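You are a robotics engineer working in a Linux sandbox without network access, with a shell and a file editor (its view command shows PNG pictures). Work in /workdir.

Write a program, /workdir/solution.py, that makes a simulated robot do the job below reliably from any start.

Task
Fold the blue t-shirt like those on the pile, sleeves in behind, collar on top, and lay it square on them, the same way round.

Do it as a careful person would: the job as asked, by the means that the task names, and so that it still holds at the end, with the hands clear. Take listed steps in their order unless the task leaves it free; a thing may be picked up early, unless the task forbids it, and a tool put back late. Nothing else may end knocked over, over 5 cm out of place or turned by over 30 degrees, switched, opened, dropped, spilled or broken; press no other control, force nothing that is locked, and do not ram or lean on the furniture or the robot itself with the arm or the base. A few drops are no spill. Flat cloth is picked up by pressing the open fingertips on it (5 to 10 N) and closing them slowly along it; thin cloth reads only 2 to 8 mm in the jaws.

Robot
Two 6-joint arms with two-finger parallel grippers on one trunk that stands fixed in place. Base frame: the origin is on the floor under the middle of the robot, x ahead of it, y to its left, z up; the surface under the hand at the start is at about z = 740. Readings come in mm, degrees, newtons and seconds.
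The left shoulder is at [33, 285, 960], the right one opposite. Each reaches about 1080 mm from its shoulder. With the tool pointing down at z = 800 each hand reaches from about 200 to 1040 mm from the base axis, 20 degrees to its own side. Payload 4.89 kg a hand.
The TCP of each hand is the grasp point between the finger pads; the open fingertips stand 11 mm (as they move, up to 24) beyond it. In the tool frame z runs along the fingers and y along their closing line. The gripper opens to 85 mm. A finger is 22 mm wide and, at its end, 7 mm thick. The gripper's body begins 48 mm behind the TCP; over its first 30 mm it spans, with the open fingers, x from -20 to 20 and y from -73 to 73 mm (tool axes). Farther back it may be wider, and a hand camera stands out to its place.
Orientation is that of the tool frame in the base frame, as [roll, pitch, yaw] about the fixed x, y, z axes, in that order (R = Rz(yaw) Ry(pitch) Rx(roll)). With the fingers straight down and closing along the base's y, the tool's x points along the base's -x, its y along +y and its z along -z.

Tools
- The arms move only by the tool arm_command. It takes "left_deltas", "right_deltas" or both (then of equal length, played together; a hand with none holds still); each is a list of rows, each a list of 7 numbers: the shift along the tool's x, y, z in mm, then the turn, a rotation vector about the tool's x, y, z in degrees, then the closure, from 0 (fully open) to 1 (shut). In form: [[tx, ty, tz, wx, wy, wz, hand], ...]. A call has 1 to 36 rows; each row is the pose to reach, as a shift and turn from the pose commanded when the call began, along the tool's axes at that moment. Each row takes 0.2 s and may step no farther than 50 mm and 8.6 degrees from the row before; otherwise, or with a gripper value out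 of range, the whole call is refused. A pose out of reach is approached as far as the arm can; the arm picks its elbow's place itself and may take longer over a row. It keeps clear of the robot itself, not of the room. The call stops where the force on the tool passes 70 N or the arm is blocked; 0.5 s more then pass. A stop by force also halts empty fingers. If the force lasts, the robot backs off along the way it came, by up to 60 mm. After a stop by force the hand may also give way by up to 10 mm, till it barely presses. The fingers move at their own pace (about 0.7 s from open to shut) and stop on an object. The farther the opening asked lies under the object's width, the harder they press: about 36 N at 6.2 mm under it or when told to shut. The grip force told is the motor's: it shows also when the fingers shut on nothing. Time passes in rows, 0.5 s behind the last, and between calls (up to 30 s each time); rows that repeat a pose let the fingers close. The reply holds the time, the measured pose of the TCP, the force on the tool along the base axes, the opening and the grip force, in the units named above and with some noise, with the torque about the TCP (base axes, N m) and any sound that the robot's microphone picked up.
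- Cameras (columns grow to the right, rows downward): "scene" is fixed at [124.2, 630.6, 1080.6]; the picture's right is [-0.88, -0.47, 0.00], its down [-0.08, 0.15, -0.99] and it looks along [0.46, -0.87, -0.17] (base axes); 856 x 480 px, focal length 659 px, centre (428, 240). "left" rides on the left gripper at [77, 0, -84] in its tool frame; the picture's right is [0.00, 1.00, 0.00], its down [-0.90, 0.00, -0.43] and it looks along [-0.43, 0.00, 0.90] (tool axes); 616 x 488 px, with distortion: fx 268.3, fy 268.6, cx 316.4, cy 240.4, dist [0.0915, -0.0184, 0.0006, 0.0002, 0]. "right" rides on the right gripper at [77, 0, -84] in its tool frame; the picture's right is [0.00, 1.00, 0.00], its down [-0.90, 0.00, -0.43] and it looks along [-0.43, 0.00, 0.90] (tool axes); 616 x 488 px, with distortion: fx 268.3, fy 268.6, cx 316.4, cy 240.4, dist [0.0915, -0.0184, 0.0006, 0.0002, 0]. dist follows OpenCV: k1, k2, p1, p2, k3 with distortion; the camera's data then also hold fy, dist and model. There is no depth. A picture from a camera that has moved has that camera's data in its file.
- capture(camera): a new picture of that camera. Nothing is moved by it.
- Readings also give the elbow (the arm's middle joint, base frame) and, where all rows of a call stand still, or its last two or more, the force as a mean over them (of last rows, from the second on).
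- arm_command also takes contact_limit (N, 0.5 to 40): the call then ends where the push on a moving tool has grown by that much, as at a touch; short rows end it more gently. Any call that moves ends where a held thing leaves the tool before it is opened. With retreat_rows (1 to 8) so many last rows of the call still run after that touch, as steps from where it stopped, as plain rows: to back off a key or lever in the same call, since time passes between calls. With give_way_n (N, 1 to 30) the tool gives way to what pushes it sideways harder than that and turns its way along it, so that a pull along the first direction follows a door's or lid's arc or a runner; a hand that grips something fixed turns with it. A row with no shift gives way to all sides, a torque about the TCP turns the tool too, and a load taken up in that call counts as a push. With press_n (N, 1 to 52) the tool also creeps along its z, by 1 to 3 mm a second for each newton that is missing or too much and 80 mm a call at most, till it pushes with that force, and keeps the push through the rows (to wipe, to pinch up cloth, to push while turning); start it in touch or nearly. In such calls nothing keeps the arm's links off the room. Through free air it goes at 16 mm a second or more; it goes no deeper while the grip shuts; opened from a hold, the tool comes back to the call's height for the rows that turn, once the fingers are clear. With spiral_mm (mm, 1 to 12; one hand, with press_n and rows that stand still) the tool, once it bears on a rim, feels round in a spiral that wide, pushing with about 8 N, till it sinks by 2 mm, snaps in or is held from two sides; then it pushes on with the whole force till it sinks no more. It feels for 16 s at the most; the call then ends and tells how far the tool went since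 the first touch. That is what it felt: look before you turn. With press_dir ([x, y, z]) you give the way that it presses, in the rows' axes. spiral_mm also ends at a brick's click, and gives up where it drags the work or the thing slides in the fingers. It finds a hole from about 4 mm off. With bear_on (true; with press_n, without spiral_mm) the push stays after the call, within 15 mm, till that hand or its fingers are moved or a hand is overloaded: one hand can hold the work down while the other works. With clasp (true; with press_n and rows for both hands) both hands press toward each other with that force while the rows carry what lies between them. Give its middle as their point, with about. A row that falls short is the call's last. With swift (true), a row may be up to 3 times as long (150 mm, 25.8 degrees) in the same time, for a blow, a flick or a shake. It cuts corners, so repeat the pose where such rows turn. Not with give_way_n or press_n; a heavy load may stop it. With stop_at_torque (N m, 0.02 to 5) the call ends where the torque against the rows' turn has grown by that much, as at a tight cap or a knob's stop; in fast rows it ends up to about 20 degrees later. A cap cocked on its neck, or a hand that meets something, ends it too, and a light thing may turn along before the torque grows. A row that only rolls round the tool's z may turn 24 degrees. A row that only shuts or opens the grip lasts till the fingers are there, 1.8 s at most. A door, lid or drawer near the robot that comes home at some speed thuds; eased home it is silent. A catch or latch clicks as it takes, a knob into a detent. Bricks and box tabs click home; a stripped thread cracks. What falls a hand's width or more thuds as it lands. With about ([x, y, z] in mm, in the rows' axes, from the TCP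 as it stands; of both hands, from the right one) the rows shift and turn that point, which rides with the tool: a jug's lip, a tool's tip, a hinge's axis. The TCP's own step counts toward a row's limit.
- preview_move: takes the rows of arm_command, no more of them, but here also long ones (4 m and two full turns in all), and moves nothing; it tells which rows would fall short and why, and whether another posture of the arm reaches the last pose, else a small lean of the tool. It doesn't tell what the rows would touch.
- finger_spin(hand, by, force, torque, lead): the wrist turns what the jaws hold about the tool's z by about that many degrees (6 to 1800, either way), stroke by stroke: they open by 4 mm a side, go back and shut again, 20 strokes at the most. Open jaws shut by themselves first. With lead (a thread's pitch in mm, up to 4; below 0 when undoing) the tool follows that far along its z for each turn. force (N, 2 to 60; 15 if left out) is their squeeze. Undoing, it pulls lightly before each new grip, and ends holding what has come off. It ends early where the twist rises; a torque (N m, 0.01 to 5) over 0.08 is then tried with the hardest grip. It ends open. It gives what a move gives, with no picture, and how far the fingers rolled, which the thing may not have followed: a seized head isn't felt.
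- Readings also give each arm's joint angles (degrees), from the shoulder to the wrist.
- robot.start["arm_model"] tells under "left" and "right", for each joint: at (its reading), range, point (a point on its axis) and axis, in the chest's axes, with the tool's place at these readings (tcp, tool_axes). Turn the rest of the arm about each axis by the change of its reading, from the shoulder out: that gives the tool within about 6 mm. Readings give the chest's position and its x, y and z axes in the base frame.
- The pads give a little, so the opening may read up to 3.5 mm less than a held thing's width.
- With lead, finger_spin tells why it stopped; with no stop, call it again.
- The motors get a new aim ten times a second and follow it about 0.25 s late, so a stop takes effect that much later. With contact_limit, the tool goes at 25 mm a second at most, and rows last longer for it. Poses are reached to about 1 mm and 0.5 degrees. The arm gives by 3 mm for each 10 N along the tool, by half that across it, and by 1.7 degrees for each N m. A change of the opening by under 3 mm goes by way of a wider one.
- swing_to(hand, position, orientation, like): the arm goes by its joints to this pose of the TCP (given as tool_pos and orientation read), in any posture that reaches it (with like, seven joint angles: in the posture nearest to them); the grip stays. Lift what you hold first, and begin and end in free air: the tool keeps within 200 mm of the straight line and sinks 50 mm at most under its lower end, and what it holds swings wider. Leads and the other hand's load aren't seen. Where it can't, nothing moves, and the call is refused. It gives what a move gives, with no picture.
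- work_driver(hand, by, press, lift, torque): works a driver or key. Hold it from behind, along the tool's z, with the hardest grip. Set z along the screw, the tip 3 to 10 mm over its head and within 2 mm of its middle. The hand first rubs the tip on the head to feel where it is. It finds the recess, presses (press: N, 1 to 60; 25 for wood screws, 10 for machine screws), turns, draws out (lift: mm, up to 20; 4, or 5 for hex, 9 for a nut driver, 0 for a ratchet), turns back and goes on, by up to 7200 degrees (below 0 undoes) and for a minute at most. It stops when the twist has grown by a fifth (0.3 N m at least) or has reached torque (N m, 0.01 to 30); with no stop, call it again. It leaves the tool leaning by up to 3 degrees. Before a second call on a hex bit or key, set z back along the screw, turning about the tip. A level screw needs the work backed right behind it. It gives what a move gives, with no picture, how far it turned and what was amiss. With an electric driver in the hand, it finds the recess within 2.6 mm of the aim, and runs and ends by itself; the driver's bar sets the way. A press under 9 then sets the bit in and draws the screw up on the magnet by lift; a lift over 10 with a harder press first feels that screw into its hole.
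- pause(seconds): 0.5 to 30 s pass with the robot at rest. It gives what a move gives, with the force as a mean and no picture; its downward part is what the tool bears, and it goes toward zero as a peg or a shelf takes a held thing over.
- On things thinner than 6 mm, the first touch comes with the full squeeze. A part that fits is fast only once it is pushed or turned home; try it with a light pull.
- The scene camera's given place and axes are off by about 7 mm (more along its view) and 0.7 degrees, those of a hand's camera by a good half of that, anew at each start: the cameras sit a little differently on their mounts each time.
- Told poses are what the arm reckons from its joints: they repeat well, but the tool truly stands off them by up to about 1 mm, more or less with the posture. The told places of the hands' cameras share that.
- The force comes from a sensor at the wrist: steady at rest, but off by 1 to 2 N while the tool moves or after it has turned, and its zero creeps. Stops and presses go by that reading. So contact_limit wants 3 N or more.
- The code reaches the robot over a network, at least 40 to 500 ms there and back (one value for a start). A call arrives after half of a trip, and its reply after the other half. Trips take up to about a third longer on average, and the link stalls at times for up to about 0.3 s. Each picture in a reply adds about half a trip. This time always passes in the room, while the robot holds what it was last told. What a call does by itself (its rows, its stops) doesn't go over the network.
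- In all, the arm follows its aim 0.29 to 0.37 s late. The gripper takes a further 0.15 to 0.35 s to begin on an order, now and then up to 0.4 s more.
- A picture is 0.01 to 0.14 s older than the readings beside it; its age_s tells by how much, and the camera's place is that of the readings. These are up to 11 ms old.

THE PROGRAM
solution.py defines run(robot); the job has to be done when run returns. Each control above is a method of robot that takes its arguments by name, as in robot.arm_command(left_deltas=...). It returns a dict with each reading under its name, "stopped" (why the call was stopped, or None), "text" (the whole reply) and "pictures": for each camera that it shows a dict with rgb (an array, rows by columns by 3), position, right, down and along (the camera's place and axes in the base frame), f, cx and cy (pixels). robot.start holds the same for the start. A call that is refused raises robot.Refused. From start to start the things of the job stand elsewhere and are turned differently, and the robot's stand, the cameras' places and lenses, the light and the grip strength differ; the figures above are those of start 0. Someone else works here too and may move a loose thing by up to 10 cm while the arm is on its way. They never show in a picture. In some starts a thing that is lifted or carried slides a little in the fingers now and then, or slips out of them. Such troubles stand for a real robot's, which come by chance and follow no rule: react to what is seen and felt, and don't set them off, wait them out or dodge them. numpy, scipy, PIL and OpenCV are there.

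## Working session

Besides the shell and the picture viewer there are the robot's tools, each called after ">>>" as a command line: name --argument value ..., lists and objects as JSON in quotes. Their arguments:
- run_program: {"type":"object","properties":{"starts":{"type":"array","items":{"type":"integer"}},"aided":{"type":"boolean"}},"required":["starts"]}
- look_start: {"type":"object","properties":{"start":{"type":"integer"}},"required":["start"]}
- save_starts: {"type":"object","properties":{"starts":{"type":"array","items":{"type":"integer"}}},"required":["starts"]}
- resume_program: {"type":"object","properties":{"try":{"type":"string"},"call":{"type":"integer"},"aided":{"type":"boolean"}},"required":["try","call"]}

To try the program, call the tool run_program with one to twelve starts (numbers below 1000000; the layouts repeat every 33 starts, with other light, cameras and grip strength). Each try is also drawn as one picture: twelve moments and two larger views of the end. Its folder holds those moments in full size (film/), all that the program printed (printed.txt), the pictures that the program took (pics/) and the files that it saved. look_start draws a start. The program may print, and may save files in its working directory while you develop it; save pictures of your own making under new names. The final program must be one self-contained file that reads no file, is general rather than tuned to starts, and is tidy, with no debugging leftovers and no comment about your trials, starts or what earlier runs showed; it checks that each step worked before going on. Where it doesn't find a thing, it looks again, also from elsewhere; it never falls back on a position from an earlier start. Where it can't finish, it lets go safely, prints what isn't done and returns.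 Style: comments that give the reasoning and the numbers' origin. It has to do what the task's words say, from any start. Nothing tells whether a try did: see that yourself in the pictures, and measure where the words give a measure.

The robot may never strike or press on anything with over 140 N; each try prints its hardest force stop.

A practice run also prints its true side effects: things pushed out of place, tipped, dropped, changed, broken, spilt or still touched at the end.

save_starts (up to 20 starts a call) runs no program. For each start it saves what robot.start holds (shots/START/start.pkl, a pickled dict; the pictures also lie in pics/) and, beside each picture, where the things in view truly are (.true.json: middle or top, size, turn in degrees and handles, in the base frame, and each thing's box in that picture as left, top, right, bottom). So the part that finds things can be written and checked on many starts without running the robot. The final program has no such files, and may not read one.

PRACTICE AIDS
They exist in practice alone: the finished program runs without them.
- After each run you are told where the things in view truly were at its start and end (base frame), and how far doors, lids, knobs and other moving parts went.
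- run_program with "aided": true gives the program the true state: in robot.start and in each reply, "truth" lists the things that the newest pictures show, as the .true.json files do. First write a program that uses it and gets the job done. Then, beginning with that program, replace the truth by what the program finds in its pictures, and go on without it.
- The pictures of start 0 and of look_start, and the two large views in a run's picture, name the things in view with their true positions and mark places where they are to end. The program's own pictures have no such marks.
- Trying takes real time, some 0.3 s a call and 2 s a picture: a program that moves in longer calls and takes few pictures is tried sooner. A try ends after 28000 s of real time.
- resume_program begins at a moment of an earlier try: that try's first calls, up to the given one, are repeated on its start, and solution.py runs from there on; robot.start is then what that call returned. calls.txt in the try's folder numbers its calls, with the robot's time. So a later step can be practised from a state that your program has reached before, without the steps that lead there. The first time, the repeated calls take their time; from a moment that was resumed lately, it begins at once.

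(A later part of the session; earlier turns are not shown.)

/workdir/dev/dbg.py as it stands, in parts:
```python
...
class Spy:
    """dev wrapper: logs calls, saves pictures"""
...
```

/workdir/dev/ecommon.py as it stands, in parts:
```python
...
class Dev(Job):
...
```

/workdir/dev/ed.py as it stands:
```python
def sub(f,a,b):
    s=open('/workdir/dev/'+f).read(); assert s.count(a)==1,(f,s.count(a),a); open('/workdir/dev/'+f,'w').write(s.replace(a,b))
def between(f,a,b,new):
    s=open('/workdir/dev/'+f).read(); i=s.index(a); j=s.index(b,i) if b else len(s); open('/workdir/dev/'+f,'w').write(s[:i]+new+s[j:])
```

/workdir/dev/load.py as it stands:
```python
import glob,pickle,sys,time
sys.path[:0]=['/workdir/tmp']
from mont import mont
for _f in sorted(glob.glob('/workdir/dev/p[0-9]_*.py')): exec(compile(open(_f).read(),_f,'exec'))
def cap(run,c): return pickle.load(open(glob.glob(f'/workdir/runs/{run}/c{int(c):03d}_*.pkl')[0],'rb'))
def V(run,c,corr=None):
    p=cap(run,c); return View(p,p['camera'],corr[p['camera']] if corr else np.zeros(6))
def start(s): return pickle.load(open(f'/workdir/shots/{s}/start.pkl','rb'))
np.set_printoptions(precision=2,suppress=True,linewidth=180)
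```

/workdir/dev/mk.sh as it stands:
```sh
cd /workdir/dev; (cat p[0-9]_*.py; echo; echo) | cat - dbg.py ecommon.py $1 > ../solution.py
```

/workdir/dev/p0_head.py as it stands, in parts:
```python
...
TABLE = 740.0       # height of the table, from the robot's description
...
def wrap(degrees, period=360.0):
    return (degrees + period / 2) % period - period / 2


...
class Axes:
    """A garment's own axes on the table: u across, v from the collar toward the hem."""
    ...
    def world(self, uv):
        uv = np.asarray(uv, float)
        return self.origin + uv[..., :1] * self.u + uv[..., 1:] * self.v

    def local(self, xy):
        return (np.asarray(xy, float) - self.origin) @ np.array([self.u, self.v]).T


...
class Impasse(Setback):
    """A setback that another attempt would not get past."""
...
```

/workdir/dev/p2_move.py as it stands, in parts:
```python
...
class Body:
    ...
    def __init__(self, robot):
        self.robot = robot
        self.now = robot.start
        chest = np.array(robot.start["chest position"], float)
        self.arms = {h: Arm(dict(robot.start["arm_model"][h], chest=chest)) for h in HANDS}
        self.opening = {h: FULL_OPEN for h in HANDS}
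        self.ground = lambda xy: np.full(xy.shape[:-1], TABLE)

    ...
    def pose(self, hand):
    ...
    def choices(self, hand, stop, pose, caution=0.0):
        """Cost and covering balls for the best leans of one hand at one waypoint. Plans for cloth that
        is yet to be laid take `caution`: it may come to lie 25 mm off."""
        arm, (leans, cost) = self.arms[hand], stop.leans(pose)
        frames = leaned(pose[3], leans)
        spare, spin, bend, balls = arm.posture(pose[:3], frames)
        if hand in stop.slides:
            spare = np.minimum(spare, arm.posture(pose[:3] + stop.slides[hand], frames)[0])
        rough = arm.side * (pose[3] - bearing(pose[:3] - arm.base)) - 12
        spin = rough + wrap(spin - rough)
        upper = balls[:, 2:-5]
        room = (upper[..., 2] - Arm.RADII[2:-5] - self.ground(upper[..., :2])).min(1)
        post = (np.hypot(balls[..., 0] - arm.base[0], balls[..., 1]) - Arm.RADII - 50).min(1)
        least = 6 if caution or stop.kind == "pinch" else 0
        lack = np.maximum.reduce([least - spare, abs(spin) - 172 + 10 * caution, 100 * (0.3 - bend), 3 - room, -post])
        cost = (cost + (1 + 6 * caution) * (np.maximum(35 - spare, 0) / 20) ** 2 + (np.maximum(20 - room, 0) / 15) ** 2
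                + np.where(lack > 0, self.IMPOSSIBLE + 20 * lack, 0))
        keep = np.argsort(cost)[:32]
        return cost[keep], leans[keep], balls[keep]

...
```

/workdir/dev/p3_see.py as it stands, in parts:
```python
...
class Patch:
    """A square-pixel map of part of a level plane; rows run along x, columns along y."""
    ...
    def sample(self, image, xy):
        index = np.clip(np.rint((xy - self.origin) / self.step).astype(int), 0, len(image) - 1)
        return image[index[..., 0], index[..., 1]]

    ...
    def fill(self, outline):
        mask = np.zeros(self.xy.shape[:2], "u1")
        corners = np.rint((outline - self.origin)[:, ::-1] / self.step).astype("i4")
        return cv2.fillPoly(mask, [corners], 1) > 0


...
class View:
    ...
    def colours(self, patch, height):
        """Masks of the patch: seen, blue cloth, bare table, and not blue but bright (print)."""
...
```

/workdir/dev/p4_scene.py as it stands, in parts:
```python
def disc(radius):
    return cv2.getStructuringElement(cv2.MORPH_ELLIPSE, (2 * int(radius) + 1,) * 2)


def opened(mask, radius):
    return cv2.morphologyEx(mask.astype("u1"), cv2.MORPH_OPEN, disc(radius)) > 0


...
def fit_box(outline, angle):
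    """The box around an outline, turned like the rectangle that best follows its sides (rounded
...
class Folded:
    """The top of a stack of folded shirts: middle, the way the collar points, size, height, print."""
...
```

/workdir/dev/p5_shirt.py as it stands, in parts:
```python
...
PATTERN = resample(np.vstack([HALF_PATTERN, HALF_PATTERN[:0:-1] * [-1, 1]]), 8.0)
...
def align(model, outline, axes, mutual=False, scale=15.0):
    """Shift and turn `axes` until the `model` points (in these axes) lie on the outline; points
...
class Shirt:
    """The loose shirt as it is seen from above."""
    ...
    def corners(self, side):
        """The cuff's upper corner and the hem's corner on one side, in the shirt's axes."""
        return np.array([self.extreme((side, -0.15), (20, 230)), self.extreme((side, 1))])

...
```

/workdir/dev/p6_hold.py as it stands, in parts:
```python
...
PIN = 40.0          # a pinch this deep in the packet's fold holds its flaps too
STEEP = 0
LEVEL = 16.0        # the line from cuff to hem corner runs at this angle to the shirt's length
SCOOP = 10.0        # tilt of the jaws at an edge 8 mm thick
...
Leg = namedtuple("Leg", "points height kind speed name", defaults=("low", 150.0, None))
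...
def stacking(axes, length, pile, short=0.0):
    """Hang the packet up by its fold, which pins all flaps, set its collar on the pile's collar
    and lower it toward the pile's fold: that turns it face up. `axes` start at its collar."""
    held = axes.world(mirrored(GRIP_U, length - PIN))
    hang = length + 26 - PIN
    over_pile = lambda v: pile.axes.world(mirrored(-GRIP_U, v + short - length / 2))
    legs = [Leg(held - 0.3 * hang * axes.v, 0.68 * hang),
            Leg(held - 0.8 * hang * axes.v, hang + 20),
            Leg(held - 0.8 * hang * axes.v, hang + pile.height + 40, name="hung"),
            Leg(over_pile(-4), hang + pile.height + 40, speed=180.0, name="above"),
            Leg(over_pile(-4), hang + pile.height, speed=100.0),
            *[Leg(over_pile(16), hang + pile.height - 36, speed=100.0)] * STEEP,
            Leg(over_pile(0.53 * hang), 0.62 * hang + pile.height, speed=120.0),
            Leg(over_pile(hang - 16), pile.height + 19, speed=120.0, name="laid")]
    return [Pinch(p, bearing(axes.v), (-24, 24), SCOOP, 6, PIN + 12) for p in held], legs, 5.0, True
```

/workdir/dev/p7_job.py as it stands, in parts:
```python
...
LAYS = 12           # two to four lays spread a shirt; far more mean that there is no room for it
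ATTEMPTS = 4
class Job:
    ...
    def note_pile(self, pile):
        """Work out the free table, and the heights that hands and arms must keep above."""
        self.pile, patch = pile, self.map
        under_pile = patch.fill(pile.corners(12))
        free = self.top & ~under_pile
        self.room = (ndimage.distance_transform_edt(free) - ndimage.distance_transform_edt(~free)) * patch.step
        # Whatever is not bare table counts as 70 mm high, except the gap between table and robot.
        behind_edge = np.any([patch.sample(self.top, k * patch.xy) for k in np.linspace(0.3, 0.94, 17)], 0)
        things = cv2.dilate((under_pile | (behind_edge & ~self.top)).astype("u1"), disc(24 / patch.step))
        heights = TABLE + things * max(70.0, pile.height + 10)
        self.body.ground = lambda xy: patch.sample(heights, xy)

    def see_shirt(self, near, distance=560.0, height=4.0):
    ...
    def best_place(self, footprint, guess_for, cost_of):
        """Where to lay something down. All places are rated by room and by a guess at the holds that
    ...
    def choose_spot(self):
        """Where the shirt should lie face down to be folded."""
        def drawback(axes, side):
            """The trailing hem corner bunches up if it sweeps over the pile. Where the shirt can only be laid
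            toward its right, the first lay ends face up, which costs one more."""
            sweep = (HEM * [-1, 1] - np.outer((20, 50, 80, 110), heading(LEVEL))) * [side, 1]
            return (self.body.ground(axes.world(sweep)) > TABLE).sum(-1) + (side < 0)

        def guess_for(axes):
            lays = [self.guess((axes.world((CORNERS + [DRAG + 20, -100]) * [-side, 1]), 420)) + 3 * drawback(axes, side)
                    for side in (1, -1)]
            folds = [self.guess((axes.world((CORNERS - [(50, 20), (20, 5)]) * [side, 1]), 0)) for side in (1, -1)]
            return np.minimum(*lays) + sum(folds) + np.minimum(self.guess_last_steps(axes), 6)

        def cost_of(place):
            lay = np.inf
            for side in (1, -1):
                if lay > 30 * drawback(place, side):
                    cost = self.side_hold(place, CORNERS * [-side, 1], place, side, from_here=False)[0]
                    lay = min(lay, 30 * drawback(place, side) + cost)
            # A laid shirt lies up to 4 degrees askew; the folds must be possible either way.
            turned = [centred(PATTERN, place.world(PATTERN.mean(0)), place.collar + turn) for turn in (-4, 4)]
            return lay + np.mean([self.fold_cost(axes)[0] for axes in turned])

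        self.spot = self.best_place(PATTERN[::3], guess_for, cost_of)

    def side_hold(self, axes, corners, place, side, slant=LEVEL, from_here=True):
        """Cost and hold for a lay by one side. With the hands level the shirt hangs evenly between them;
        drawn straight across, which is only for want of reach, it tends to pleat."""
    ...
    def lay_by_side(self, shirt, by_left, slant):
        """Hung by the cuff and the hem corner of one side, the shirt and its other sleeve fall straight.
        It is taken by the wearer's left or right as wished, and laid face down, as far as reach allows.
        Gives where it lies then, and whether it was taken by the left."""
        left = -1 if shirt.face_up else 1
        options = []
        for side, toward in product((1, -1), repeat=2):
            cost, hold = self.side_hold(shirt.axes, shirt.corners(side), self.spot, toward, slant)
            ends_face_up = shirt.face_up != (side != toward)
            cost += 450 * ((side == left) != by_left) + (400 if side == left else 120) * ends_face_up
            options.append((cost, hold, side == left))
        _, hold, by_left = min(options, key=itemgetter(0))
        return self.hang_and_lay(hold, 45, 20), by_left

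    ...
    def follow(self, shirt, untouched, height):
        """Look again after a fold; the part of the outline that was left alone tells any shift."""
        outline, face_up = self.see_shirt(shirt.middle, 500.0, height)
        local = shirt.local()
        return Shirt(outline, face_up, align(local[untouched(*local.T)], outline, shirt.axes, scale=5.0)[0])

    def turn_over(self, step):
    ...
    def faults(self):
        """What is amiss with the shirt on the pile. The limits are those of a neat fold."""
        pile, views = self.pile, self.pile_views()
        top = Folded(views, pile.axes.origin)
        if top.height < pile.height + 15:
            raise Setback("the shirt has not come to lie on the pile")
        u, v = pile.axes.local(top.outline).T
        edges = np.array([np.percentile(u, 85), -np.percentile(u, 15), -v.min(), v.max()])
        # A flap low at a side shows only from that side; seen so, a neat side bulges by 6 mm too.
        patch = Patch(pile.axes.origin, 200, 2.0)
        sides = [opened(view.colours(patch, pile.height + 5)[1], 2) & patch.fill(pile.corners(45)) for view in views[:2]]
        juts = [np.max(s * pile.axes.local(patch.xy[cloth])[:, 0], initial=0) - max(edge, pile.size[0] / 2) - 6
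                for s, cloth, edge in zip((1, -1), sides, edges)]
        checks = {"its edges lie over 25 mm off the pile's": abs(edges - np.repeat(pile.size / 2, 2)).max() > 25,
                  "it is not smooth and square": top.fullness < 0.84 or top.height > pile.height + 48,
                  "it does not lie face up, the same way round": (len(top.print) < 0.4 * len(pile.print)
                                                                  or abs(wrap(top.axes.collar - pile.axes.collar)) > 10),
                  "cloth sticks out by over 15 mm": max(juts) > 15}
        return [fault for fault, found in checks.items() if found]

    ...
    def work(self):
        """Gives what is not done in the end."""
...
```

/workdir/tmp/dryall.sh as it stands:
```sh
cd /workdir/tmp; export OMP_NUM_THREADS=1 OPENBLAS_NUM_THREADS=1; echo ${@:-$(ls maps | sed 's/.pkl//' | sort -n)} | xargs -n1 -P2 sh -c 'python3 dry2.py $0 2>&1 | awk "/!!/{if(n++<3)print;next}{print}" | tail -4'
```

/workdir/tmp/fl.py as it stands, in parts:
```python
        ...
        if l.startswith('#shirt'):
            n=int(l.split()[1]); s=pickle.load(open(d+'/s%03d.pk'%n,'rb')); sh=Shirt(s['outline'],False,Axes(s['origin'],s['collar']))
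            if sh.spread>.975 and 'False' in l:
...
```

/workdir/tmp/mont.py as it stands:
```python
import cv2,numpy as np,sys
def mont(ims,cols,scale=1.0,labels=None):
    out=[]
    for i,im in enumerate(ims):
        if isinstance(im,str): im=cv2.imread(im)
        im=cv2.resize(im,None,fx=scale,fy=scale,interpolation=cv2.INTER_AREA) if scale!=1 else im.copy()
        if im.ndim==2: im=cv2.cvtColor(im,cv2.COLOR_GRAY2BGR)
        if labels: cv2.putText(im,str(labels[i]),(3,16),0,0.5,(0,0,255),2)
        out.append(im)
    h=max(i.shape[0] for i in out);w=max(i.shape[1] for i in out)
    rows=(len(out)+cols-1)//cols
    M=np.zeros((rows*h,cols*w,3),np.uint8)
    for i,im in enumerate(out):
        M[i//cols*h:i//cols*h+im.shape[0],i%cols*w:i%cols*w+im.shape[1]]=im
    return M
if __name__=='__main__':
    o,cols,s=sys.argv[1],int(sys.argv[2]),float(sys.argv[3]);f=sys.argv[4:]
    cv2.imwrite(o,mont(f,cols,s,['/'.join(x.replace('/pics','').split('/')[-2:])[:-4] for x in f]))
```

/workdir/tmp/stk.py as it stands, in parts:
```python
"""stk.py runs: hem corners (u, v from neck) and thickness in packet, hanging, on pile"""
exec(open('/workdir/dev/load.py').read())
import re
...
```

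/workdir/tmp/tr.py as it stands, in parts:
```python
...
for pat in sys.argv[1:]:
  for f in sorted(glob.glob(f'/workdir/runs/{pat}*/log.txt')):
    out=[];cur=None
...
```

View /workdir/tmp/a.png

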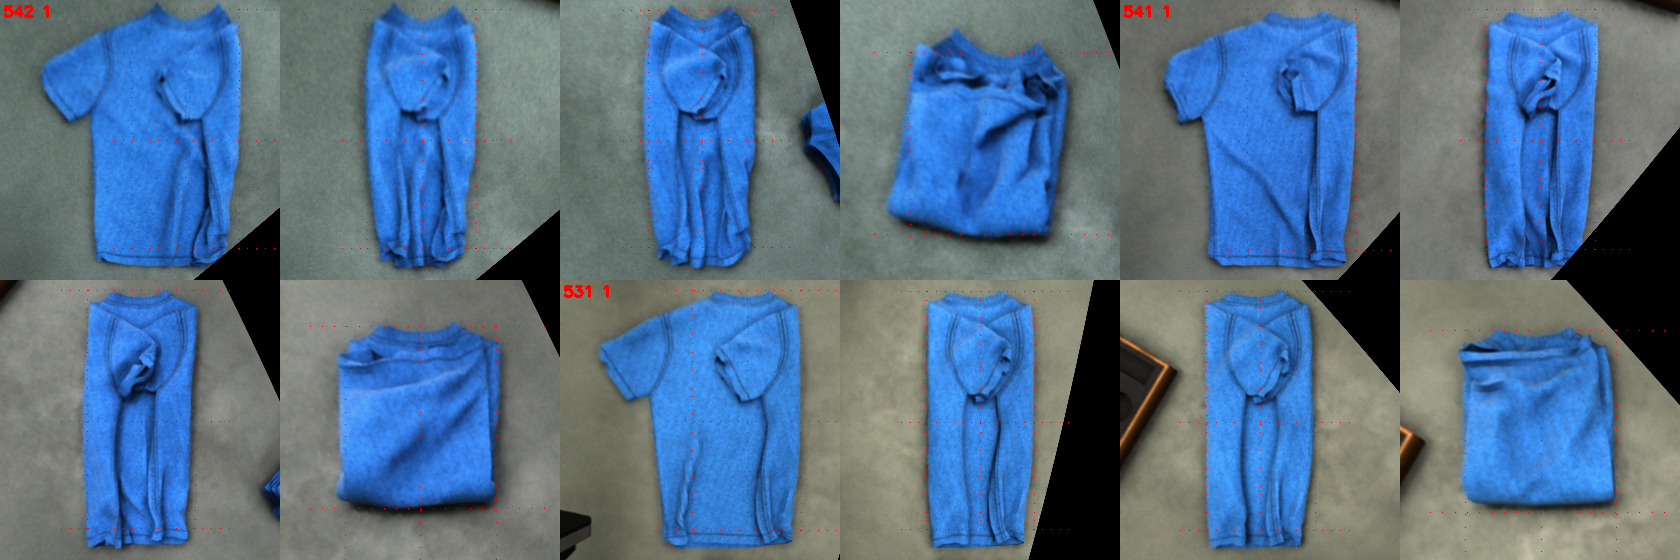

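```bash
cd /workdir/tmp; cat > al.py <<'E'
exec(open('/workdir/dev/load.py').read())
for d in sorted(glob.glob('/workdir/runs/03[567]_*')):
    L=open(d+'/log.txt').read().split('\n'); i=[k for k,l in enumerate(L) if l.startswith('#hold fold_hem')]
    if not i: continue
    sh=lambda l:pickle.load(open(d+'/s%03d.pk'%int(l.split()[1]),'rb'))
    a=sh([l for l in L[:i[-1]] if l.startswith('#shirt')][-1]); j=[k for k,l in enumerate(L) if k>i[-1] and l.startswith('#shirt')]
    if not j: continue
    b=sh(L[j[0]]); neck=eval(L[j[0]-1][L[j[0]-1].index('{'):])['neck'][:2]
    A=Axes(a['origin'],a['collar']); l=A.local(a['outline']); m=l[l[:,1]<162]; out=[]
    box=fit_box(b['outline'],A.collar); start=Axes(box[0].world((0,-box[1][1]/2)),box[0].collar)
    for X in(align(m,b['outline'],A,scale=5.),align(m,b['outline'],align(m,b['outline'],A)[0],scale=5.),align(m,b['outline'],start,scale=5.)):
        out.append('%.0f %.1f top %.0f neck %s'%(wrap(X[0].collar-A.collar),X[1],X[0].local(b['outline'])[:,1].min(),X[0].local(neck).round()))
    print(d[-3:],'box %.0f'%wrap(box[0].collar-A.collar),box[1].round(),*out,sep=' | ')
E
python3 al.py
```

```text
421 | box -1 | [185. 219.] | -0 1.3 top 5 neck [-3.  9.] | -0 1.3 top 5 neck [-3.  9.] | -2 1.8 top 4 neck [0. 6.]
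422 | box 2 | [178. 219.] | 0 1.3 top 3 neck [3. 8.] | 0 1.3 top 3 neck [3. 8.] | 2 1.5 top 0 neck [-0.  7.]
436 | box -3 | [185. 218.] | -1 1.8 top -1 neck [-8.  8.] | -1 1.8 top -1 neck [-8.  8.] | -3 1.7 top 1 neck [-4.  8.]
441 | box -1 | [177. 214.] | -0 1.2 top 5 neck [-3.  9.] | -0 1.2 top 5 neck [-3.  9.] | -0 1.9 top 3 neck [-3.  6.]
448 | box 0 | [189. 223.] | 0 1.2 top -2 neck [-5.  3.] | 0 1.2 top -2 neck [-5.  3.] | -0 1.7 top -0 neck [-4.  5.]
449 | box 2 | [180. 222.] | -1 1.4 top 6 neck [-2.  8.] | -1 1.4 top 6 neck [-2.  8.] | -1 1.4 top 6 neck [-2.  8.]
451 | box 3 | [182. 215.] | 0 3.2 top 4 neck [-1.  4.] | 0 3.2 top 4 neck [-1.  4.] | 3 3.3 top 2 neck [-5.  4.]
453 | box -3 | [187. 208.] | -1 2.8 top 6 neck [4. 4.] | -2 2.7 top 5 neck [6. 2.] | -2 2.7 top 5 neck [6. 2.]
459 | box 1 | [191. 229.] | 0 3.4 top 1 neck [3. 6.] | 1 3.3 top -1 neck [3. 5.] | 1 3.3 top -1 neck [3. 4.]
475 | box 2 | [175. 219.] | 0 2.5 top 3 neck [3. 6.] | 0 1.1 top 1 neck [3. 3.] | 2 1.4 top -1 neck [-1.  3.]
478 | box -2 | [191. 225.] | 1 1.4 top 6 neck [-2. 10.] | 1 1.4 top 6 neck [-2. 10.] | -1 1.9 top 8 neck [ 1. 11.]
479 | box 1 | [207. 219.] | 0 1.5 top -0 neck [5. 2.] | 0 1.5 top -0 neck [5. 2.] | 0 1.5 top -0 neck [4. 2.]
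499 | box -1 | [184. 227.] | 0 1.3 top 0 neck [3. 9.] | 0 1.3 top 0 neck [3. 9.] | 0 1.3 top 0 neck [3. 9.]
500 | box 2 | [189. 224.] | 0 1.0 top -2 neck [ 4. -2.] | 0 1.0 top -2 neck [ 4. -2.] | 3 1.8 top -1 neck [-0.  0.]
501 | box -0 | [189. 220.] | 0 1.6 top 1 neck [-0.  4.] | 0 1.6 top 1 neck [-0.  4.] | 0 1.6 top 1 neck [-0.  4.]
502 | box -3 | [186. 222.] | 1 1.5 top 7 neck [-4. 17.] | 1 1.5 top 7 neck [-4. 17.] | -0 1.5 top 7 neck [-3. 16.]
503 | box 1 | [186. 220.] | -0 1.3 top 2 neck [ 3. 10.] | -0 1.3 top 2 neck [ 3. 10.] | 2 1.3 top 0 neck [-0. 11.]
512 | box 3 | [183. 214.] | 2 1.7 top 4 neck [11.  8.] | 2 1.6 top 5 neck [10.  8.] | 4 2.0 top 0 neck [7. 5.]
519 | box -2 | [189. 218.] | 0 2.0 top -1 neck [ 1. -1.] | 0 2.0 top -1 neck [ 1. -1.] | -1 2.0 top 0 neck [ 2. -0.]
520 | box -2 | [193. 229.] | -1 1.1 top -3 neck [4. 6.] | -1 1.1 top -3 neck [4. 6.] | -1 1.6 top -1 neck [4. 8.]
525 | box 1 | [193. 218.] | 1 1.5 top 4 neck [ 4. 15.] | 1 1.5 top 4 neck [ 4. 15.] | 0 1.6 top 2 neck [ 5. 12.]
528 | box 2 | [183. 218.] | 1 1.5 top 4 neck [8. 4.] | 1 1.5 top 4 neck [8. 4.] | 2 1.6 top 2 neck [7. 3.]
529 | box 2 | [185. 219.] | 0 1.2 top -1 neck [2. 5.] | 0 1.2 top -1 neck [2. 5.] | 2 1.4 top 1 neck [-2.  5.]
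531 | box 1 | [179. 211.] | -0 1.6 top 3 neck [13.  5.] | -0 1.6 top 3 neck [13.  5.] | 1 1.6 top -0 neck [11.  1.]
535 | box 2 | [179. 223.] | -1 2.0 top -1 neck [11.  8.] | -1 2.0 top -1 neck [11.  8.] | 0 2.0 top 1 neck [8. 9.]
537 | box 2 | [186. 225.] | 0 1.3 top 2 neck [-2.  9.] | 0 1.3 top 2 neck [-2.  9.] | 2 1.4 top 0 neck [-5.  9.]
541 | box -1 | [187. 223.] | 0 1.6 top 3 neck [5. 4.] | 0 1.6 top 3 neck [5. 4.] | -0 2.2 top 1 neck [5. 3.]
542 | box -10 | [192. 237.] | -3 5.6 top -12 neck [-12.   7.] | -8 2.9 top -1 neck [-3. 13.] | -10 2.6 top 0 neck [ 0. 13.]
559 | box -5 | [178. 211.] | -1 2.4 top 7 neck [-3. 10.] | -1 2.4 top 7 neck [-3. 10.] | -4 2.4 top 5 neck [1. 7.]
```

```bash
cd /workdir/dev; cat > /tmp/e.py <<'E'
from ed import *
sub('p7_job.py','''        local = shirt.local()
        return Shirt(outline, face_up, align(local[untouched(*local.T)], outline, shirt.axes, scale=5.0)[0])
''','''        part = shirt.local()[untouched(*shirt.local().T)]
        return Shirt(outline, face_up, align(part, outline, align(part, outline, shirt.axes)[0], scale=5.0)[0])
''')
sub('p7_job.py','(400 if side == left else 120) * ends_face_up','600 * ends_face_up')
sub('p7_job.py','''        It is taken by the wearer's left or right as wished, and laid face down, as far as reach allows.
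        Gives''','''        As far as reach allows it is laid face down (turning it over and back rolls its front askew on its
        back), and taken by the wearer's left or right as wished. Gives''')
sub('p7_job.py','''        things = cv2.dilate((under_pile | (behind_edge & ~self.top)).astype("u1"), disc(24 / patch.step))
        heights = TABLE + things * max(70.0, pile.height + 10)
        self.body.ground = lambda xy: patch.sample(heights, xy)
''','''        to_things = ndimage.distance_transform_edt(~(under_pile | (behind_edge & ~self.top))) * patch.step
        self.body.ground = lambda xy, within=24: TABLE + (patch.sample(to_things, xy) <= within) * max(70.0, pile.height + 10)
''')
sub('p2_move.py','lambda xy: np.full','lambda xy, within=0: np.full')
sub('p2_move.py','''        lack = np.maximum.reduce([least - spare, abs(spin) - 172 + 10 * caution, 100 * (0.3 - bend), 3 - room, -post])
''','''        lack = np.maximum.reduce([least - spare, abs(spin) - 172 + 10 * caution, 100 * (0.3 - bend), 3 - room, -post])
        lack = np.maximum(lack, self.ground(pose[:2], 4) - 5 - pose[2])     # the fingertips may come closer
''')
sub('p6_hold.py','''            *[Leg(over_pile(16), hang + pile.height - 36, speed=100.0)] * STEEP,''','''            Leg(over_pile(14), hang + pile.height - 36, speed=100.0),''')
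sub('p6_hold.py','STEEP = 0\n','')
sub('p6_hold.py','hang - 16)','hang - 19)')
sub('p6_hold.py','''that turns it face up. `axes` start at its collar."""''','''that turns it face up. The first stretch is steep, so that
    the hem too, which hangs 40 mm higher, lands near the collar. `axes` start at the packet's collar."""''')
between('p7_job.py','        # A flap low at a side shows','        checks = {','''        patch, juts = Patch(pile.axes.origin, 200, 2.0), []
        for s, view, edge in zip((1, -1), views, np.maximum(edges, pile.size[0] / 2)):
            # A flap low at a side shows only from that side, and a slanting view makes a neat side bulge too.
            cloth = opened(view.colours(patch, pile.height + 5)[1], 2) & patch.fill(pile.corners(45))
            slant = abs(s * pile.axes.local(view.position[:2])[0] - edge) / (view.position[2] - TABLE)
            juts.append(np.max(s * pile.axes.local(patch.xy[cloth])[:, 0], initial=0) - edge - slant * pile.height)
''')
E
PYTHONPATH=. python3 /tmp/e.py; cat > e31.py <<'E'
def run(robot):
    global LAYS,ATTEMPTS
    r=Spy(robot); LAYS,ATTEMPTS=8,2; Dev(r).work()
E
sh mk.sh e31.py; cat > ../tmp/flt.py <<'E'
exec(open('/workdir/dev/load.py').read())
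import json
for pat in sys.argv[1:]:
 for d in sorted(glob.glob(f'/workdir/runs/{pat}*')):
    L=open(d+'/log.txt').read()
    if '#final' not in L: continue
    corr=pickle.load(open(d+'/corr.pk','rb')); r=d.split('/')[-1]; N=[int(f.split('/')[-1][1:4]) for f in sorted(glob.glob(d+'/c*t.pkl'))]
    ls=L.split('\n'); k=[i for i,l in enumerate(ls) if l.startswith('#hold fold_side')][-1]; M=[int(l.split()[0]) for l in ls[k:] if ' capture ' in l][2:6]
    j=Job.__new__(Job); o=eval([l for l in ls if l.startswith('#pile')][0][6:].split('] ')[0]+']'); j.pile=Folded([V(r,n,corr) for n in M],np.array(o,float)); j.pile_views=lambda:[V(r,n,corr) for n in N[-4:]]
    loc={}
    def tr(fr,ev,a):
        if fr.f_code.co_name=='faults' and ev=='return': loc.update(fr.f_locals)
    sys.setprofile(tr); f=j.faults(); sys.setprofile(None); print(r[-3:],j.pile.size.round(),np.round(loc['juts']),np.round(loc['edges']),f)
E
cd ../tmp; python3 flt.py 035 036 037
```

```text
421 [185. 221.] [2. 6.] [ 97.  93. 105. 117.] []
422 [186. 220.] [-2.  1.] [ 85.  83. 105. 124.] []
436 [186. 220.] [14. 12.] [105. 108. 115. 111.] ['it does not lie face up, the same way round']
441 [186. 220.] [3. 0.] [ 98.  88. 110. 116.] []
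448 [187. 222.] [0. 5.] [ 95.  95. 115. 120.] []
449 [185. 222.] [ 2. -1.] [ 94.  83. 112. 117.] []
451 [185. 218.] [-1.  2.] [ 88.  91. 100. 123.] []
453 [184. 219.] [18.  5.] [ 92.  91. 105. 117.] ['cloth sticks out by over 15 mm']
459 [186. 221.] [-1.  1.] [101.  97. 113. 124.] []
475 [186. 221.] [3. 4.] [ 93.  88. 113. 117.] []
478 [184. 218.] [1. 1.] [ 90.  93. 111. 128.] []
499 [187. 222.] [-2.  1.] [ 90.  92. 109. 125.] []
500 [187. 222.] [4. 3.] [ 93.  97. 110. 125.] []
501 [186. 221.] [-1.  1.] [ 95.  95. 110. 121.] []
502 [132. 322.] [-44.  15.] [156.  24.  78. 198.] ["its edges lie over 25 mm off the pile's", 'it is not smooth and square', 'it does not lie face up, the same way round', 'cloth sticks out by over 15 mm']
503 [187. 222.] [-1.  1.] [ 94.  92. 106. 120.] []
512 [185. 222.] [-1. -1.] [ 90.  83. 114. 113.] []
519 [186. 221.] [ 4. 16.] [ 97.  97. 112. 125.] ['cloth sticks out by over 15 mm']
520 [187. 223.] [-2. -0.] [ 92.  95. 109. 124.] []
525 [186. 221.] [ 7. -0.] [ 99.  93. 111. 122.] []
528 [185. 222.] [-1.  0.] [ 93.  84. 112. 116.] []
529 [186. 220.] [-2.  8.] [ 91.  93. 107. 118.] []
531 [182. 219.] [3. 1.] [ 89.  88.  93. 117.] []
535 [186. 220.] [0. 0.] [ 91.  90. 111. 125.] []
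537 [187. 223.] [7. 1.] [ 95.  86. 108. 122.] []
541 [186. 220.] [-0.  9.] [ 93.  90. 112. 122.] []
559 [182. 217.] [-0.  2.] [ 87.  78. 107. 106.] []
```

```bash
cd /workdir/dev; cat > /tmp/e.py <<'E'
from ed import *
sub('p7_job.py','''        self.spot = self.best_place(PATTERN[::3], guess_for, cost_of)
''','''        self.spot = self.best_place(PATTERN[::3], guess_for, cost_of)
        if self.map.sample(self.room, self.spot.world(PATTERN)).min() < -35:
            raise Impasse("there is no room to spread the shirt within reach of both hands")
''')
E
PYTHONPATH=. python3 /tmp/e.py; sh mk.sh e31.py; cd ../tmp; time SEED=1 sh dryall.sh 11 12 16 18 19 21
```

```text
11 10s [708, -275] 290.0 cpu 1.2 2.1 4.1 1.1 4.6 @200 1.2 3.8 6.6 t=161.8
12 13s [530, 102] 100.0 cpu 1.3 1.1 5.0 1.3 1.1 @160 1.1 3.4 5.7 t=158.2
16 12s [569, 126] 100.0 cpu 1.0 0.9 6.2 1.1 1.1 @170 1.3 3.2 5.3 t=161.6
18 21s [658, -307] 260.0 cpu 1.0 2.4 2.4 1.3 1.9 @210 0.9 3.7 7.0 t=162.4
19 12s [550, 86] 90.0 cpu 0.9 0.9 4.2 1.6 1.1 @160 1.1 3.4 5.1 t=157.0
21 35s [661, -453] 270.0 cpu 1.0 3.4 10.4 1.2 1.2 @220 1.0 5.7 6.3 t=167.8
real	1m11.369s
user	1m45.769s
sys	0m1.239s
```

>>> run_program --starts '[563,568,571,576,583,592,572,573,577,579,580,582]' --aided true

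```text
start 563: the program ran to its end; ended at 425 s after 159 calls; force stops 0; side effects: none; picture: runs/038_start563/film.png
truly, at the start (base frame, mm): blue t-shirt middle [785.0, -289.0, 766.0], its own corners (two of the hem, then the upper outer ends) [[801.0, -279.0, 741.0], [735.0, -269.0, 741.0], [693.0, -264.0, 745.0], [884.0, -284.0, 741.0]], the middle of its top edge [696.0, -217.0, 741.0], 24% lying open; folded blue t-shirt middle [607.0, -45.0, 792.0], turned -50.0 degrees; folded blue t-shirt middle [616.0, -51.0, 771.0], turned -49.0 degrees; folded blue t-shirt middle [618.0, -44.0, 750.0], turned -52.0 degrees
truly, at the end (base frame, mm): blue t-shirt middle [598.0, -57.0, 817.0], its own corners (two of the hem, then the upper outer ends) [[618.0, 11.0, 806.0], [680.0, -46.0, 812.0], [637.0, 7.0, 807.0], [657.0, -58.0, 821.0]], the middle of its top edge [697.0, 20.0, 804.0], 28% lying open; folded blue t-shirt middle [607.0, -45.0, 792.0], turned -50.0 degrees; folded blue t-shirt middle [616.0, -51.0, 771.0], turned -49.0 degrees; folded blue t-shirt middle [618.0, -44.0, 750.0], turned -52.0 degrees

start 568: the program ran to its end; ended at 478 s after 196 calls; force stops 0; side effects: none; picture: runs/038_start568/film.png
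truly, at the start (base frame, mm): blue t-shirt middle [666.0, -31.0, 766.0], its own corners (two of the hem, then the upper outer ends) [[682.0, -20.0, 741.0], [616.0, -13.0, 741.0], [574.0, -9.0, 745.0], [765.0, -22.0, 741.0]], the middle of its top edge [574.0, 38.0, 741.0], 24% lying open; folded blue t-shirt middle [508.0, 252.0, 792.0], turned -38.0 degrees; folded blue t-shirt middle [513.0, 255.0, 771.0], turned -37.0 degrees; folded blue t-shirt middle [513.0, 263.0, 750.0], turned -40.0 degrees
truly, at the end (base frame, mm): blue t-shirt middle [499.0, 238.0, 816.0], its own corners (two of the hem, then the upper outer ends) [[518.0, 317.0, 812.0], [584.0, 282.0, 814.0], [478.0, 305.0, 817.0], [537.0, 249.0, 815.0]], the middle of its top edge [569.0, 333.0, 804.0], 27% lying open; folded blue t-shirt middle [508.0, 252.0, 792.0], turned -38.0 degrees; folded blue t-shirt middle [513.0, 255.0, 771.0], turned -37.0 degrees; folded blue t-shirt middle [513.0, 263.0, 750.0], turned -40.0 degrees

start 571: the program ran to its end; ended at 507 s after 190 calls; force stops 0; side effects: none; picture: runs/038_start571/film.png
truly, at the start (base frame, mm): blue t-shirt middle [780.0, -110.0, 766.0], its own corners (two of the hem, then the upper outer ends) [[798.0, -106.0, 741.0], [739.0, -76.0, 741.0], [701.0, -58.0, 745.0], [875.0, -136.0, 741.0]], the middle of its top edge [717.0, -14.0, 741.0], 23% lying open; folded blue t-shirt middle [575.0, 135.0, 792.0], turned -61.0 degrees; folded blue t-shirt middle [583.0, 128.0, 771.0], turned -60.0 degrees; folded blue t-shirt middle [583.0, 137.0, 750.0], turned -63.0 degrees
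truly, at the end (base frame, mm): blue t-shirt middle [897.0, -173.0, 754.0], its own corners (two of the hem, then the upper outer ends) [[816.0, -7.0, 745.0], [980.0, 7.0, 742.0], [928.0, -233.0, 782.0], [720.0, -196.0, 752.0]], the middle of its top edge [870.0, -233.0, 747.0], 55% lying open; folded blue t-shirt middle [575.0, 135.0, 792.0], turned -61.0 degrees; folded blue t-shirt middle [583.0, 128.0, 771.0], turned -60.0 degrees; folded blue t-shirt middle [583.0, 137.0, 750.0], turned -63.0 degrees
Setback: a side did not fold in straight.
Setback: the cloth is out of reach.

start 576: the program ran to its end; ended at 444 s after 160 calls; force stops 0; side effects: none; picture: runs/038_start576/film.png
truly, at the start (base frame, mm): blue t-shirt middle [742.0, 133.0, 766.0], its own corners (two of the hem, then the upper outer ends) [[761.0, 130.0, 741.0], [717.0, 179.0, 741.0], [688.0, 210.0, 745.0], [821.0, 73.0, 741.0]], the middle of its top edge [719.0, 245.0, 741.0], 24% lying open; folded blue t-shirt middle [752.0, 432.0, 792.0], turned -103.0 degrees; folded blue t-shirt middle [754.0, 419.0, 771.0], turned -102.0 degrees; folded blue t-shirt middle [760.0, 425.0, 750.0], turned -105.0 degrees
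truly, at the end (base frame, mm): blue t-shirt middle [869.0, 68.0, 745.0], its own corners (two of the hem, then the upper outer ends) [[803.0, 321.0, 742.0], [1014.0, 227.0, 743.0], [1057.0, -109.0, 751.0], [615.0, 64.0, 751.0]], the middle of its top edge [802.0, -112.0, 742.0], 90% lying open; folded blue t-shirt middle [752.0, 432.0, 792.0], turned -103.0 degrees; folded blue t-shirt middle [754.0, 419.0, 771.0], turned -102.0 degrees; folded blue t-shirt middle [760.0, 425.0, 750.0], turned -105.0 degrees
Setback: the shirt will not lie flat within reach.

start 583: the program ran to its end; ended at 562 s after 220 calls; force stops 0; side effects: none; picture: runs/038_start583/film.png
truly, at the start (base frame, mm): blue t-shirt middle [629.0, 281.0, 766.0], its own corners (two of the hem, then the upper outer ends) [[647.0, 285.0, 741.0], [590.0, 318.0, 741.0], [553.0, 339.0, 745.0], [722.0, 249.0, 741.0]], the middle of its top edge [572.0, 381.0, 741.0], 24% lying open; folded blue t-shirt middle [479.0, 528.0, 792.0], turned -56.0 degrees; folded blue t-shirt middle [491.0, 519.0, 771.0], turned -54.0 degrees; folded blue t-shirt middle [491.0, 528.0, 750.0], turned -57.0 degrees
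truly, at the end (base frame, mm): blue t-shirt middle [472.0, 525.0, 816.0], its own corners (two of the hem, then the upper outer ends) [[485.0, 626.0, 804.0], [585.0, 510.0, 806.0], [491.0, 558.0, 807.0], [507.0, 513.0, 821.0]], the middle of its top edge [576.0, 589.0, 803.0], 31% lying open; folded blue t-shirt middle [479.0, 528.0, 792.0], turned -56.0 degrees; folded blue t-shirt middle [491.0, 519.0, 771.0], turned -54.0 degrees; folded blue t-shirt middle [491.0, 528.0, 750.0], turned -57.0 degrees

start 592: the program ran to its end; ended at 387 s after 147 calls; force stops 0; side effects: none; picture: runs/038_start592/film.png
truly, at the start (base frame, mm): blue t-shirt middle [756.0, -18.0, 766.0], its own corners (two of the hem, then the upper outer ends) [[774.0, -25.0, 741.0], [741.0, 33.0, 741.0], [719.0, 69.0, 745.0], [820.0, -93.0, 741.0]], the middle of its top edge [758.0, 97.0, 741.0], 24% lying open; folded blue t-shirt middle [851.0, 276.0, 792.0], turned -97.0 degrees; folded blue t-shirt middle [854.0, 264.0, 771.0], turned -96.0 degrees; folded blue t-shirt middle [860.0, 267.0, 750.0], turned -99.0 degrees
truly, at the end (base frame, mm): blue t-shirt middle [1052.0, 70.0, 764.0], its own corners (two of the hem, then the upper outer ends) [[1075.0, 140.0, 742.0], [1047.0, 66.0, 809.0], [1044.0, 86.0, 750.0], [993.0, 20.0, 761.0]], the middle of its top edge [942.0, 65.0, 742.0], 19% lying open; folded blue t-shirt middle [851.0, 276.0, 792.0], turned -97.0 degrees; folded blue t-shirt middle [854.0, 264.0, 771.0], turned -96.0 degrees; folded blue t-shirt middle [860.0, 267.0, 750.0], turned -99.0 degrees
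Setback: a side did not fold in straight.
Setback: a hand holds no cloth.

start 572: the program ran to its end; ended at 392 s after 174 calls; force stops 0; side effects: none; picture: runs/038_start572/film.png
truly, at the start (base frame, mm): blue t-shirt middle [367.0, -36.0, 766.0], its own corners (two of the hem, then the upper outer ends) [[386.0, -37.0, 741.0], [338.0, 8.0, 741.0], [306.0, 36.0, 745.0], [452.0, -88.0, 741.0]], the middle of its top edge [334.0, 73.0, 741.0], 24% lying open; folded blue t-shirt middle [381.0, 264.0, 792.0], turned -83.0 degrees; folded blue t-shirt middle [387.0, 263.0, 771.0], turned -82.0 degrees; folded blue t-shirt middle [392.0, 268.0, 750.0], turned -85.0 degrees; touch-up case middle [635.0, -445.0, 755.0], turned -90.0 degrees
truly, at the end (base frame, mm): blue t-shirt middle [367.0, 262.0, 816.0], its own corners (two of the hem, then the upper outer ends) [[431.0, 340.0, 809.0], [438.0, 237.0, 810.0], [407.0, 311.0, 811.0], [416.0, 217.0, 821.0]], the middle of its top edge [492.0, 280.0, 804.0], 29% lying open; folded blue t-shirt middle [381.0, 264.0, 792.0], turned -83.0 degrees; folded blue t-shirt middle [387.0, 263.0, 771.0], turned -82.0 degrees; folded blue t-shirt middle [392.0, 268.0, 750.0], turned -85.0 degrees; touch-up case middle [635.0, -445.0, 755.0], turned -90.0 degrees

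start 573: the program ran to its end; ended at 277 s after 130 calls; force stops 0; side effects: none; picture: runs/038_start573/film.png
truly, at the start (base frame, mm): blue t-shirt middle [484.0, -65.0, 766.0], its own corners (two of the hem, then the upper outer ends) [[503.0, -63.0, 741.0], [449.0, -25.0, 741.0], [414.0, -1.0, 745.0], [574.0, -105.0, 741.0]], the middle of its top edge [437.0, 40.0, 741.0], 24% lying open; folded blue t-shirt middle [454.0, 257.0, 792.0], turned -90.0 degrees; folded blue t-shirt middle [460.0, 251.0, 771.0], turned -89.0 degrees; folded blue t-shirt middle [463.0, 255.0, 750.0], turned -92.0 degrees; touch-up case middle [685.0, -495.0, 755.0], turned -90.0 degrees
truly, at the end (base frame, mm): blue t-shirt middle [435.0, 258.0, 815.0], its own corners (two of the hem, then the upper outer ends) [[513.0, 287.0, 807.0], [504.0, 227.0, 816.0], [481.0, 271.0, 813.0], [463.0, 212.0, 820.0]], the middle of its top edge [556.0, 267.0, 804.0], 28% lying open; folded blue t-shirt middle [454.0, 257.0, 792.0], turned -90.0 degrees; folded blue t-shirt middle [460.0, 251.0, 771.0], turned -89.0 degrees; folded blue t-shirt middle [463.0, 255.0, 750.0], turned -92.0 degrees; touch-up case middle [685.0, -495.0, 755.0], turned -90.0 degrees

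start 577: the program ran to its end; ended at 297 s after 137 calls; force stops 0; side effects: none; picture: runs/038_start577/film.png
truly, at the start (base frame, mm): blue t-shirt middle [494.0, -42.0, 766.0], its own corners (two of the hem, then the upper outer ends) [[512.0, -47.0, 741.0], [475.0, 8.0, 741.0], [450.0, 43.0, 745.0], [565.0, -111.0, 741.0]], the middle of its top edge [486.0, 73.0, 741.0], 24% lying open; folded blue t-shirt middle [570.0, 276.0, 792.0], turned -96.0 degrees; folded blue t-shirt middle [572.0, 265.0, 771.0], turned -95.0 degrees; touch-up case middle [735.0, -445.0, 755.0], turned -90.0 degrees
truly, at the end (base frame, mm): blue t-shirt middle [549.0, 275.0, 817.0], its own corners (two of the hem, then the upper outer ends) [[628.0, 305.0, 804.0], [608.0, 208.0, 811.0], [608.0, 298.0, 820.0], [570.0, 233.0, 813.0]], the middle of its top edge [679.0, 271.0, 806.0], 29% lying open; folded blue t-shirt middle [570.0, 276.0, 792.0], turned -96.0 degrees; folded blue t-shirt middle [572.0, 265.0, 771.0], turned -95.0 degrees; folded blue t-shirt middle [578.0, 268.0, 750.0], turned -98.0 degrees; touch-up case middle [735.0, -445.0, 755.0], turned -90.0 degrees

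start 579: the program ran to its end; ended at 276 s after 130 calls; force stops 0; side effects: none; picture: runs/038_start579/film.png
truly, at the start (base frame, mm): blue t-shirt middle [567.0, -41.0, 766.0], its own corners (two of the hem, then the upper outer ends) [[582.0, -53.0, 741.0], [570.0, 13.0, 741.0], [561.0, 54.0, 745.0], [604.0, -132.0, 741.0]], the middle of its top edge [606.0, 67.0, 741.0], 24% lying open; folded blue t-shirt middle [599.0, 292.0, 792.0], turned -86.0 degrees; folded blue t-shirt middle [605.0, 290.0, 771.0], turned -85.0 degrees; folded blue t-shirt middle [610.0, 294.0, 750.0], turned -88.0 degrees
truly, at the end (base frame, mm): blue t-shirt middle [584.0, 289.0, 817.0], its own corners (two of the hem, then the upper outer ends) [[649.0, 367.0, 815.0], [663.0, 260.0, 811.0], [623.0, 325.0, 809.0], [628.0, 259.0, 819.0]], the middle of its top edge [701.0, 293.0, 804.0], 29% lying open; folded blue t-shirt middle [599.0, 292.0, 792.0], turned -86.0 degrees; folded blue t-shirt middle [605.0, 290.0, 771.0], turned -85.0 degrees; folded blue t-shirt middle [610.0, 294.0, 750.0], turned -88.0 degrees

start 580: the program ran to its end; ended at 327 s after 151 calls; force stops 0; side effects: none; picture: runs/038_start580/film.png
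truly, at the start (base frame, mm): blue t-shirt middle [486.0, -29.0, 766.0], its own corners (two of the hem, then the upper outer ends) [[505.0, -32.0, 741.0], [460.0, 17.0, 741.0], [431.0, 48.0, 745.0], [566.0, -87.0, 741.0]], the middle of its top edge [462.0, 83.0, 741.0], 24% lying open; folded blue t-shirt middle [497.0, 243.0, 792.0], turned -100.0 degrees; folded blue t-shirt middle [499.0, 229.0, 771.0], turned -99.0 degrees; touch-up case middle [685.0, -495.0, 755.0], turned -90.0 degrees; shoe brush middle [575.0, -645.0, 757.0], turned 2.0 degrees; cream jar middle [685.0, -652.0, 758.0], turned -90.0 degrees
truly, at the end (base frame, mm): blue t-shirt middle [484.0, 247.0, 816.0], its own corners (two of the hem, then the upper outer ends) [[575.0, 280.0, 806.0], [547.0, 200.0, 815.0], [507.0, 254.0, 818.0], [525.0, 196.0, 821.0]], the middle of its top edge [606.0, 225.0, 804.0], 28% lying open; folded blue t-shirt middle [497.0, 243.0, 792.0], turned -100.0 degrees; folded blue t-shirt middle [499.0, 229.0, 771.0], turned -99.0 degrees; folded blue t-shirt middle [505.0, 235.0, 750.0], turned -101.0 degrees; touch-up case middle [685.0, -495.0, 755.0], turned -90.0 degrees; shoe brush middle [575.0, -645.0, 757.0], turned 2.0 degrees; cream jar middle [685.0, -652.0, 758.0], turned -90.0 degrees

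start 582: the program ran to its end; ended at 381 s after 146 calls; force stops 0; side effects: none; picture: runs/038_start582/film.png
truly, at the start (base frame, mm): blue t-shirt middle [587.0, -160.0, 766.0], its own corners (two of the hem, then the upper outer ends) [[606.0, -163.0, 741.0], [561.0, -114.0, 741.0], [532.0, -83.0, 745.0], [667.0, -218.0, 741.0]], the middle of its top edge [563.0, -48.0, 741.0], 24% lying open; folded blue t-shirt middle [546.0, 131.0, 792.0], turned -93.0 degrees; folded blue t-shirt middle [550.0, 123.0, 771.0], turned -92.0 degrees; folded blue t-shirt middle [555.0, 126.0, 750.0], turned -95.0 degrees; touch-up case middle [785.0, -595.0, 755.0], turned -90.0 degrees
truly, at the end (base frame, mm): blue t-shirt middle [540.0, 124.0, 815.0], its own corners (two of the hem, then the upper outer ends) [[621.0, 151.0, 812.0], [623.0, 60.0, 812.0], [608.0, 136.0, 817.0], [593.0, 99.0, 815.0]], the middle of its top edge [651.0, 113.0, 804.0], 30% lying open; folded blue t-shirt middle [546.0, 131.0, 792.0], turned -93.0 degrees; folded blue t-shirt middle [550.0, 123.0, 771.0], turned -92.0 degrees; folded blue t-shirt middle [555.0, 126.0, 750.0], turned -95.0 degrees; touch-up case middle [785.0, -595.0, 755.0], turned -90.0 degrees
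```

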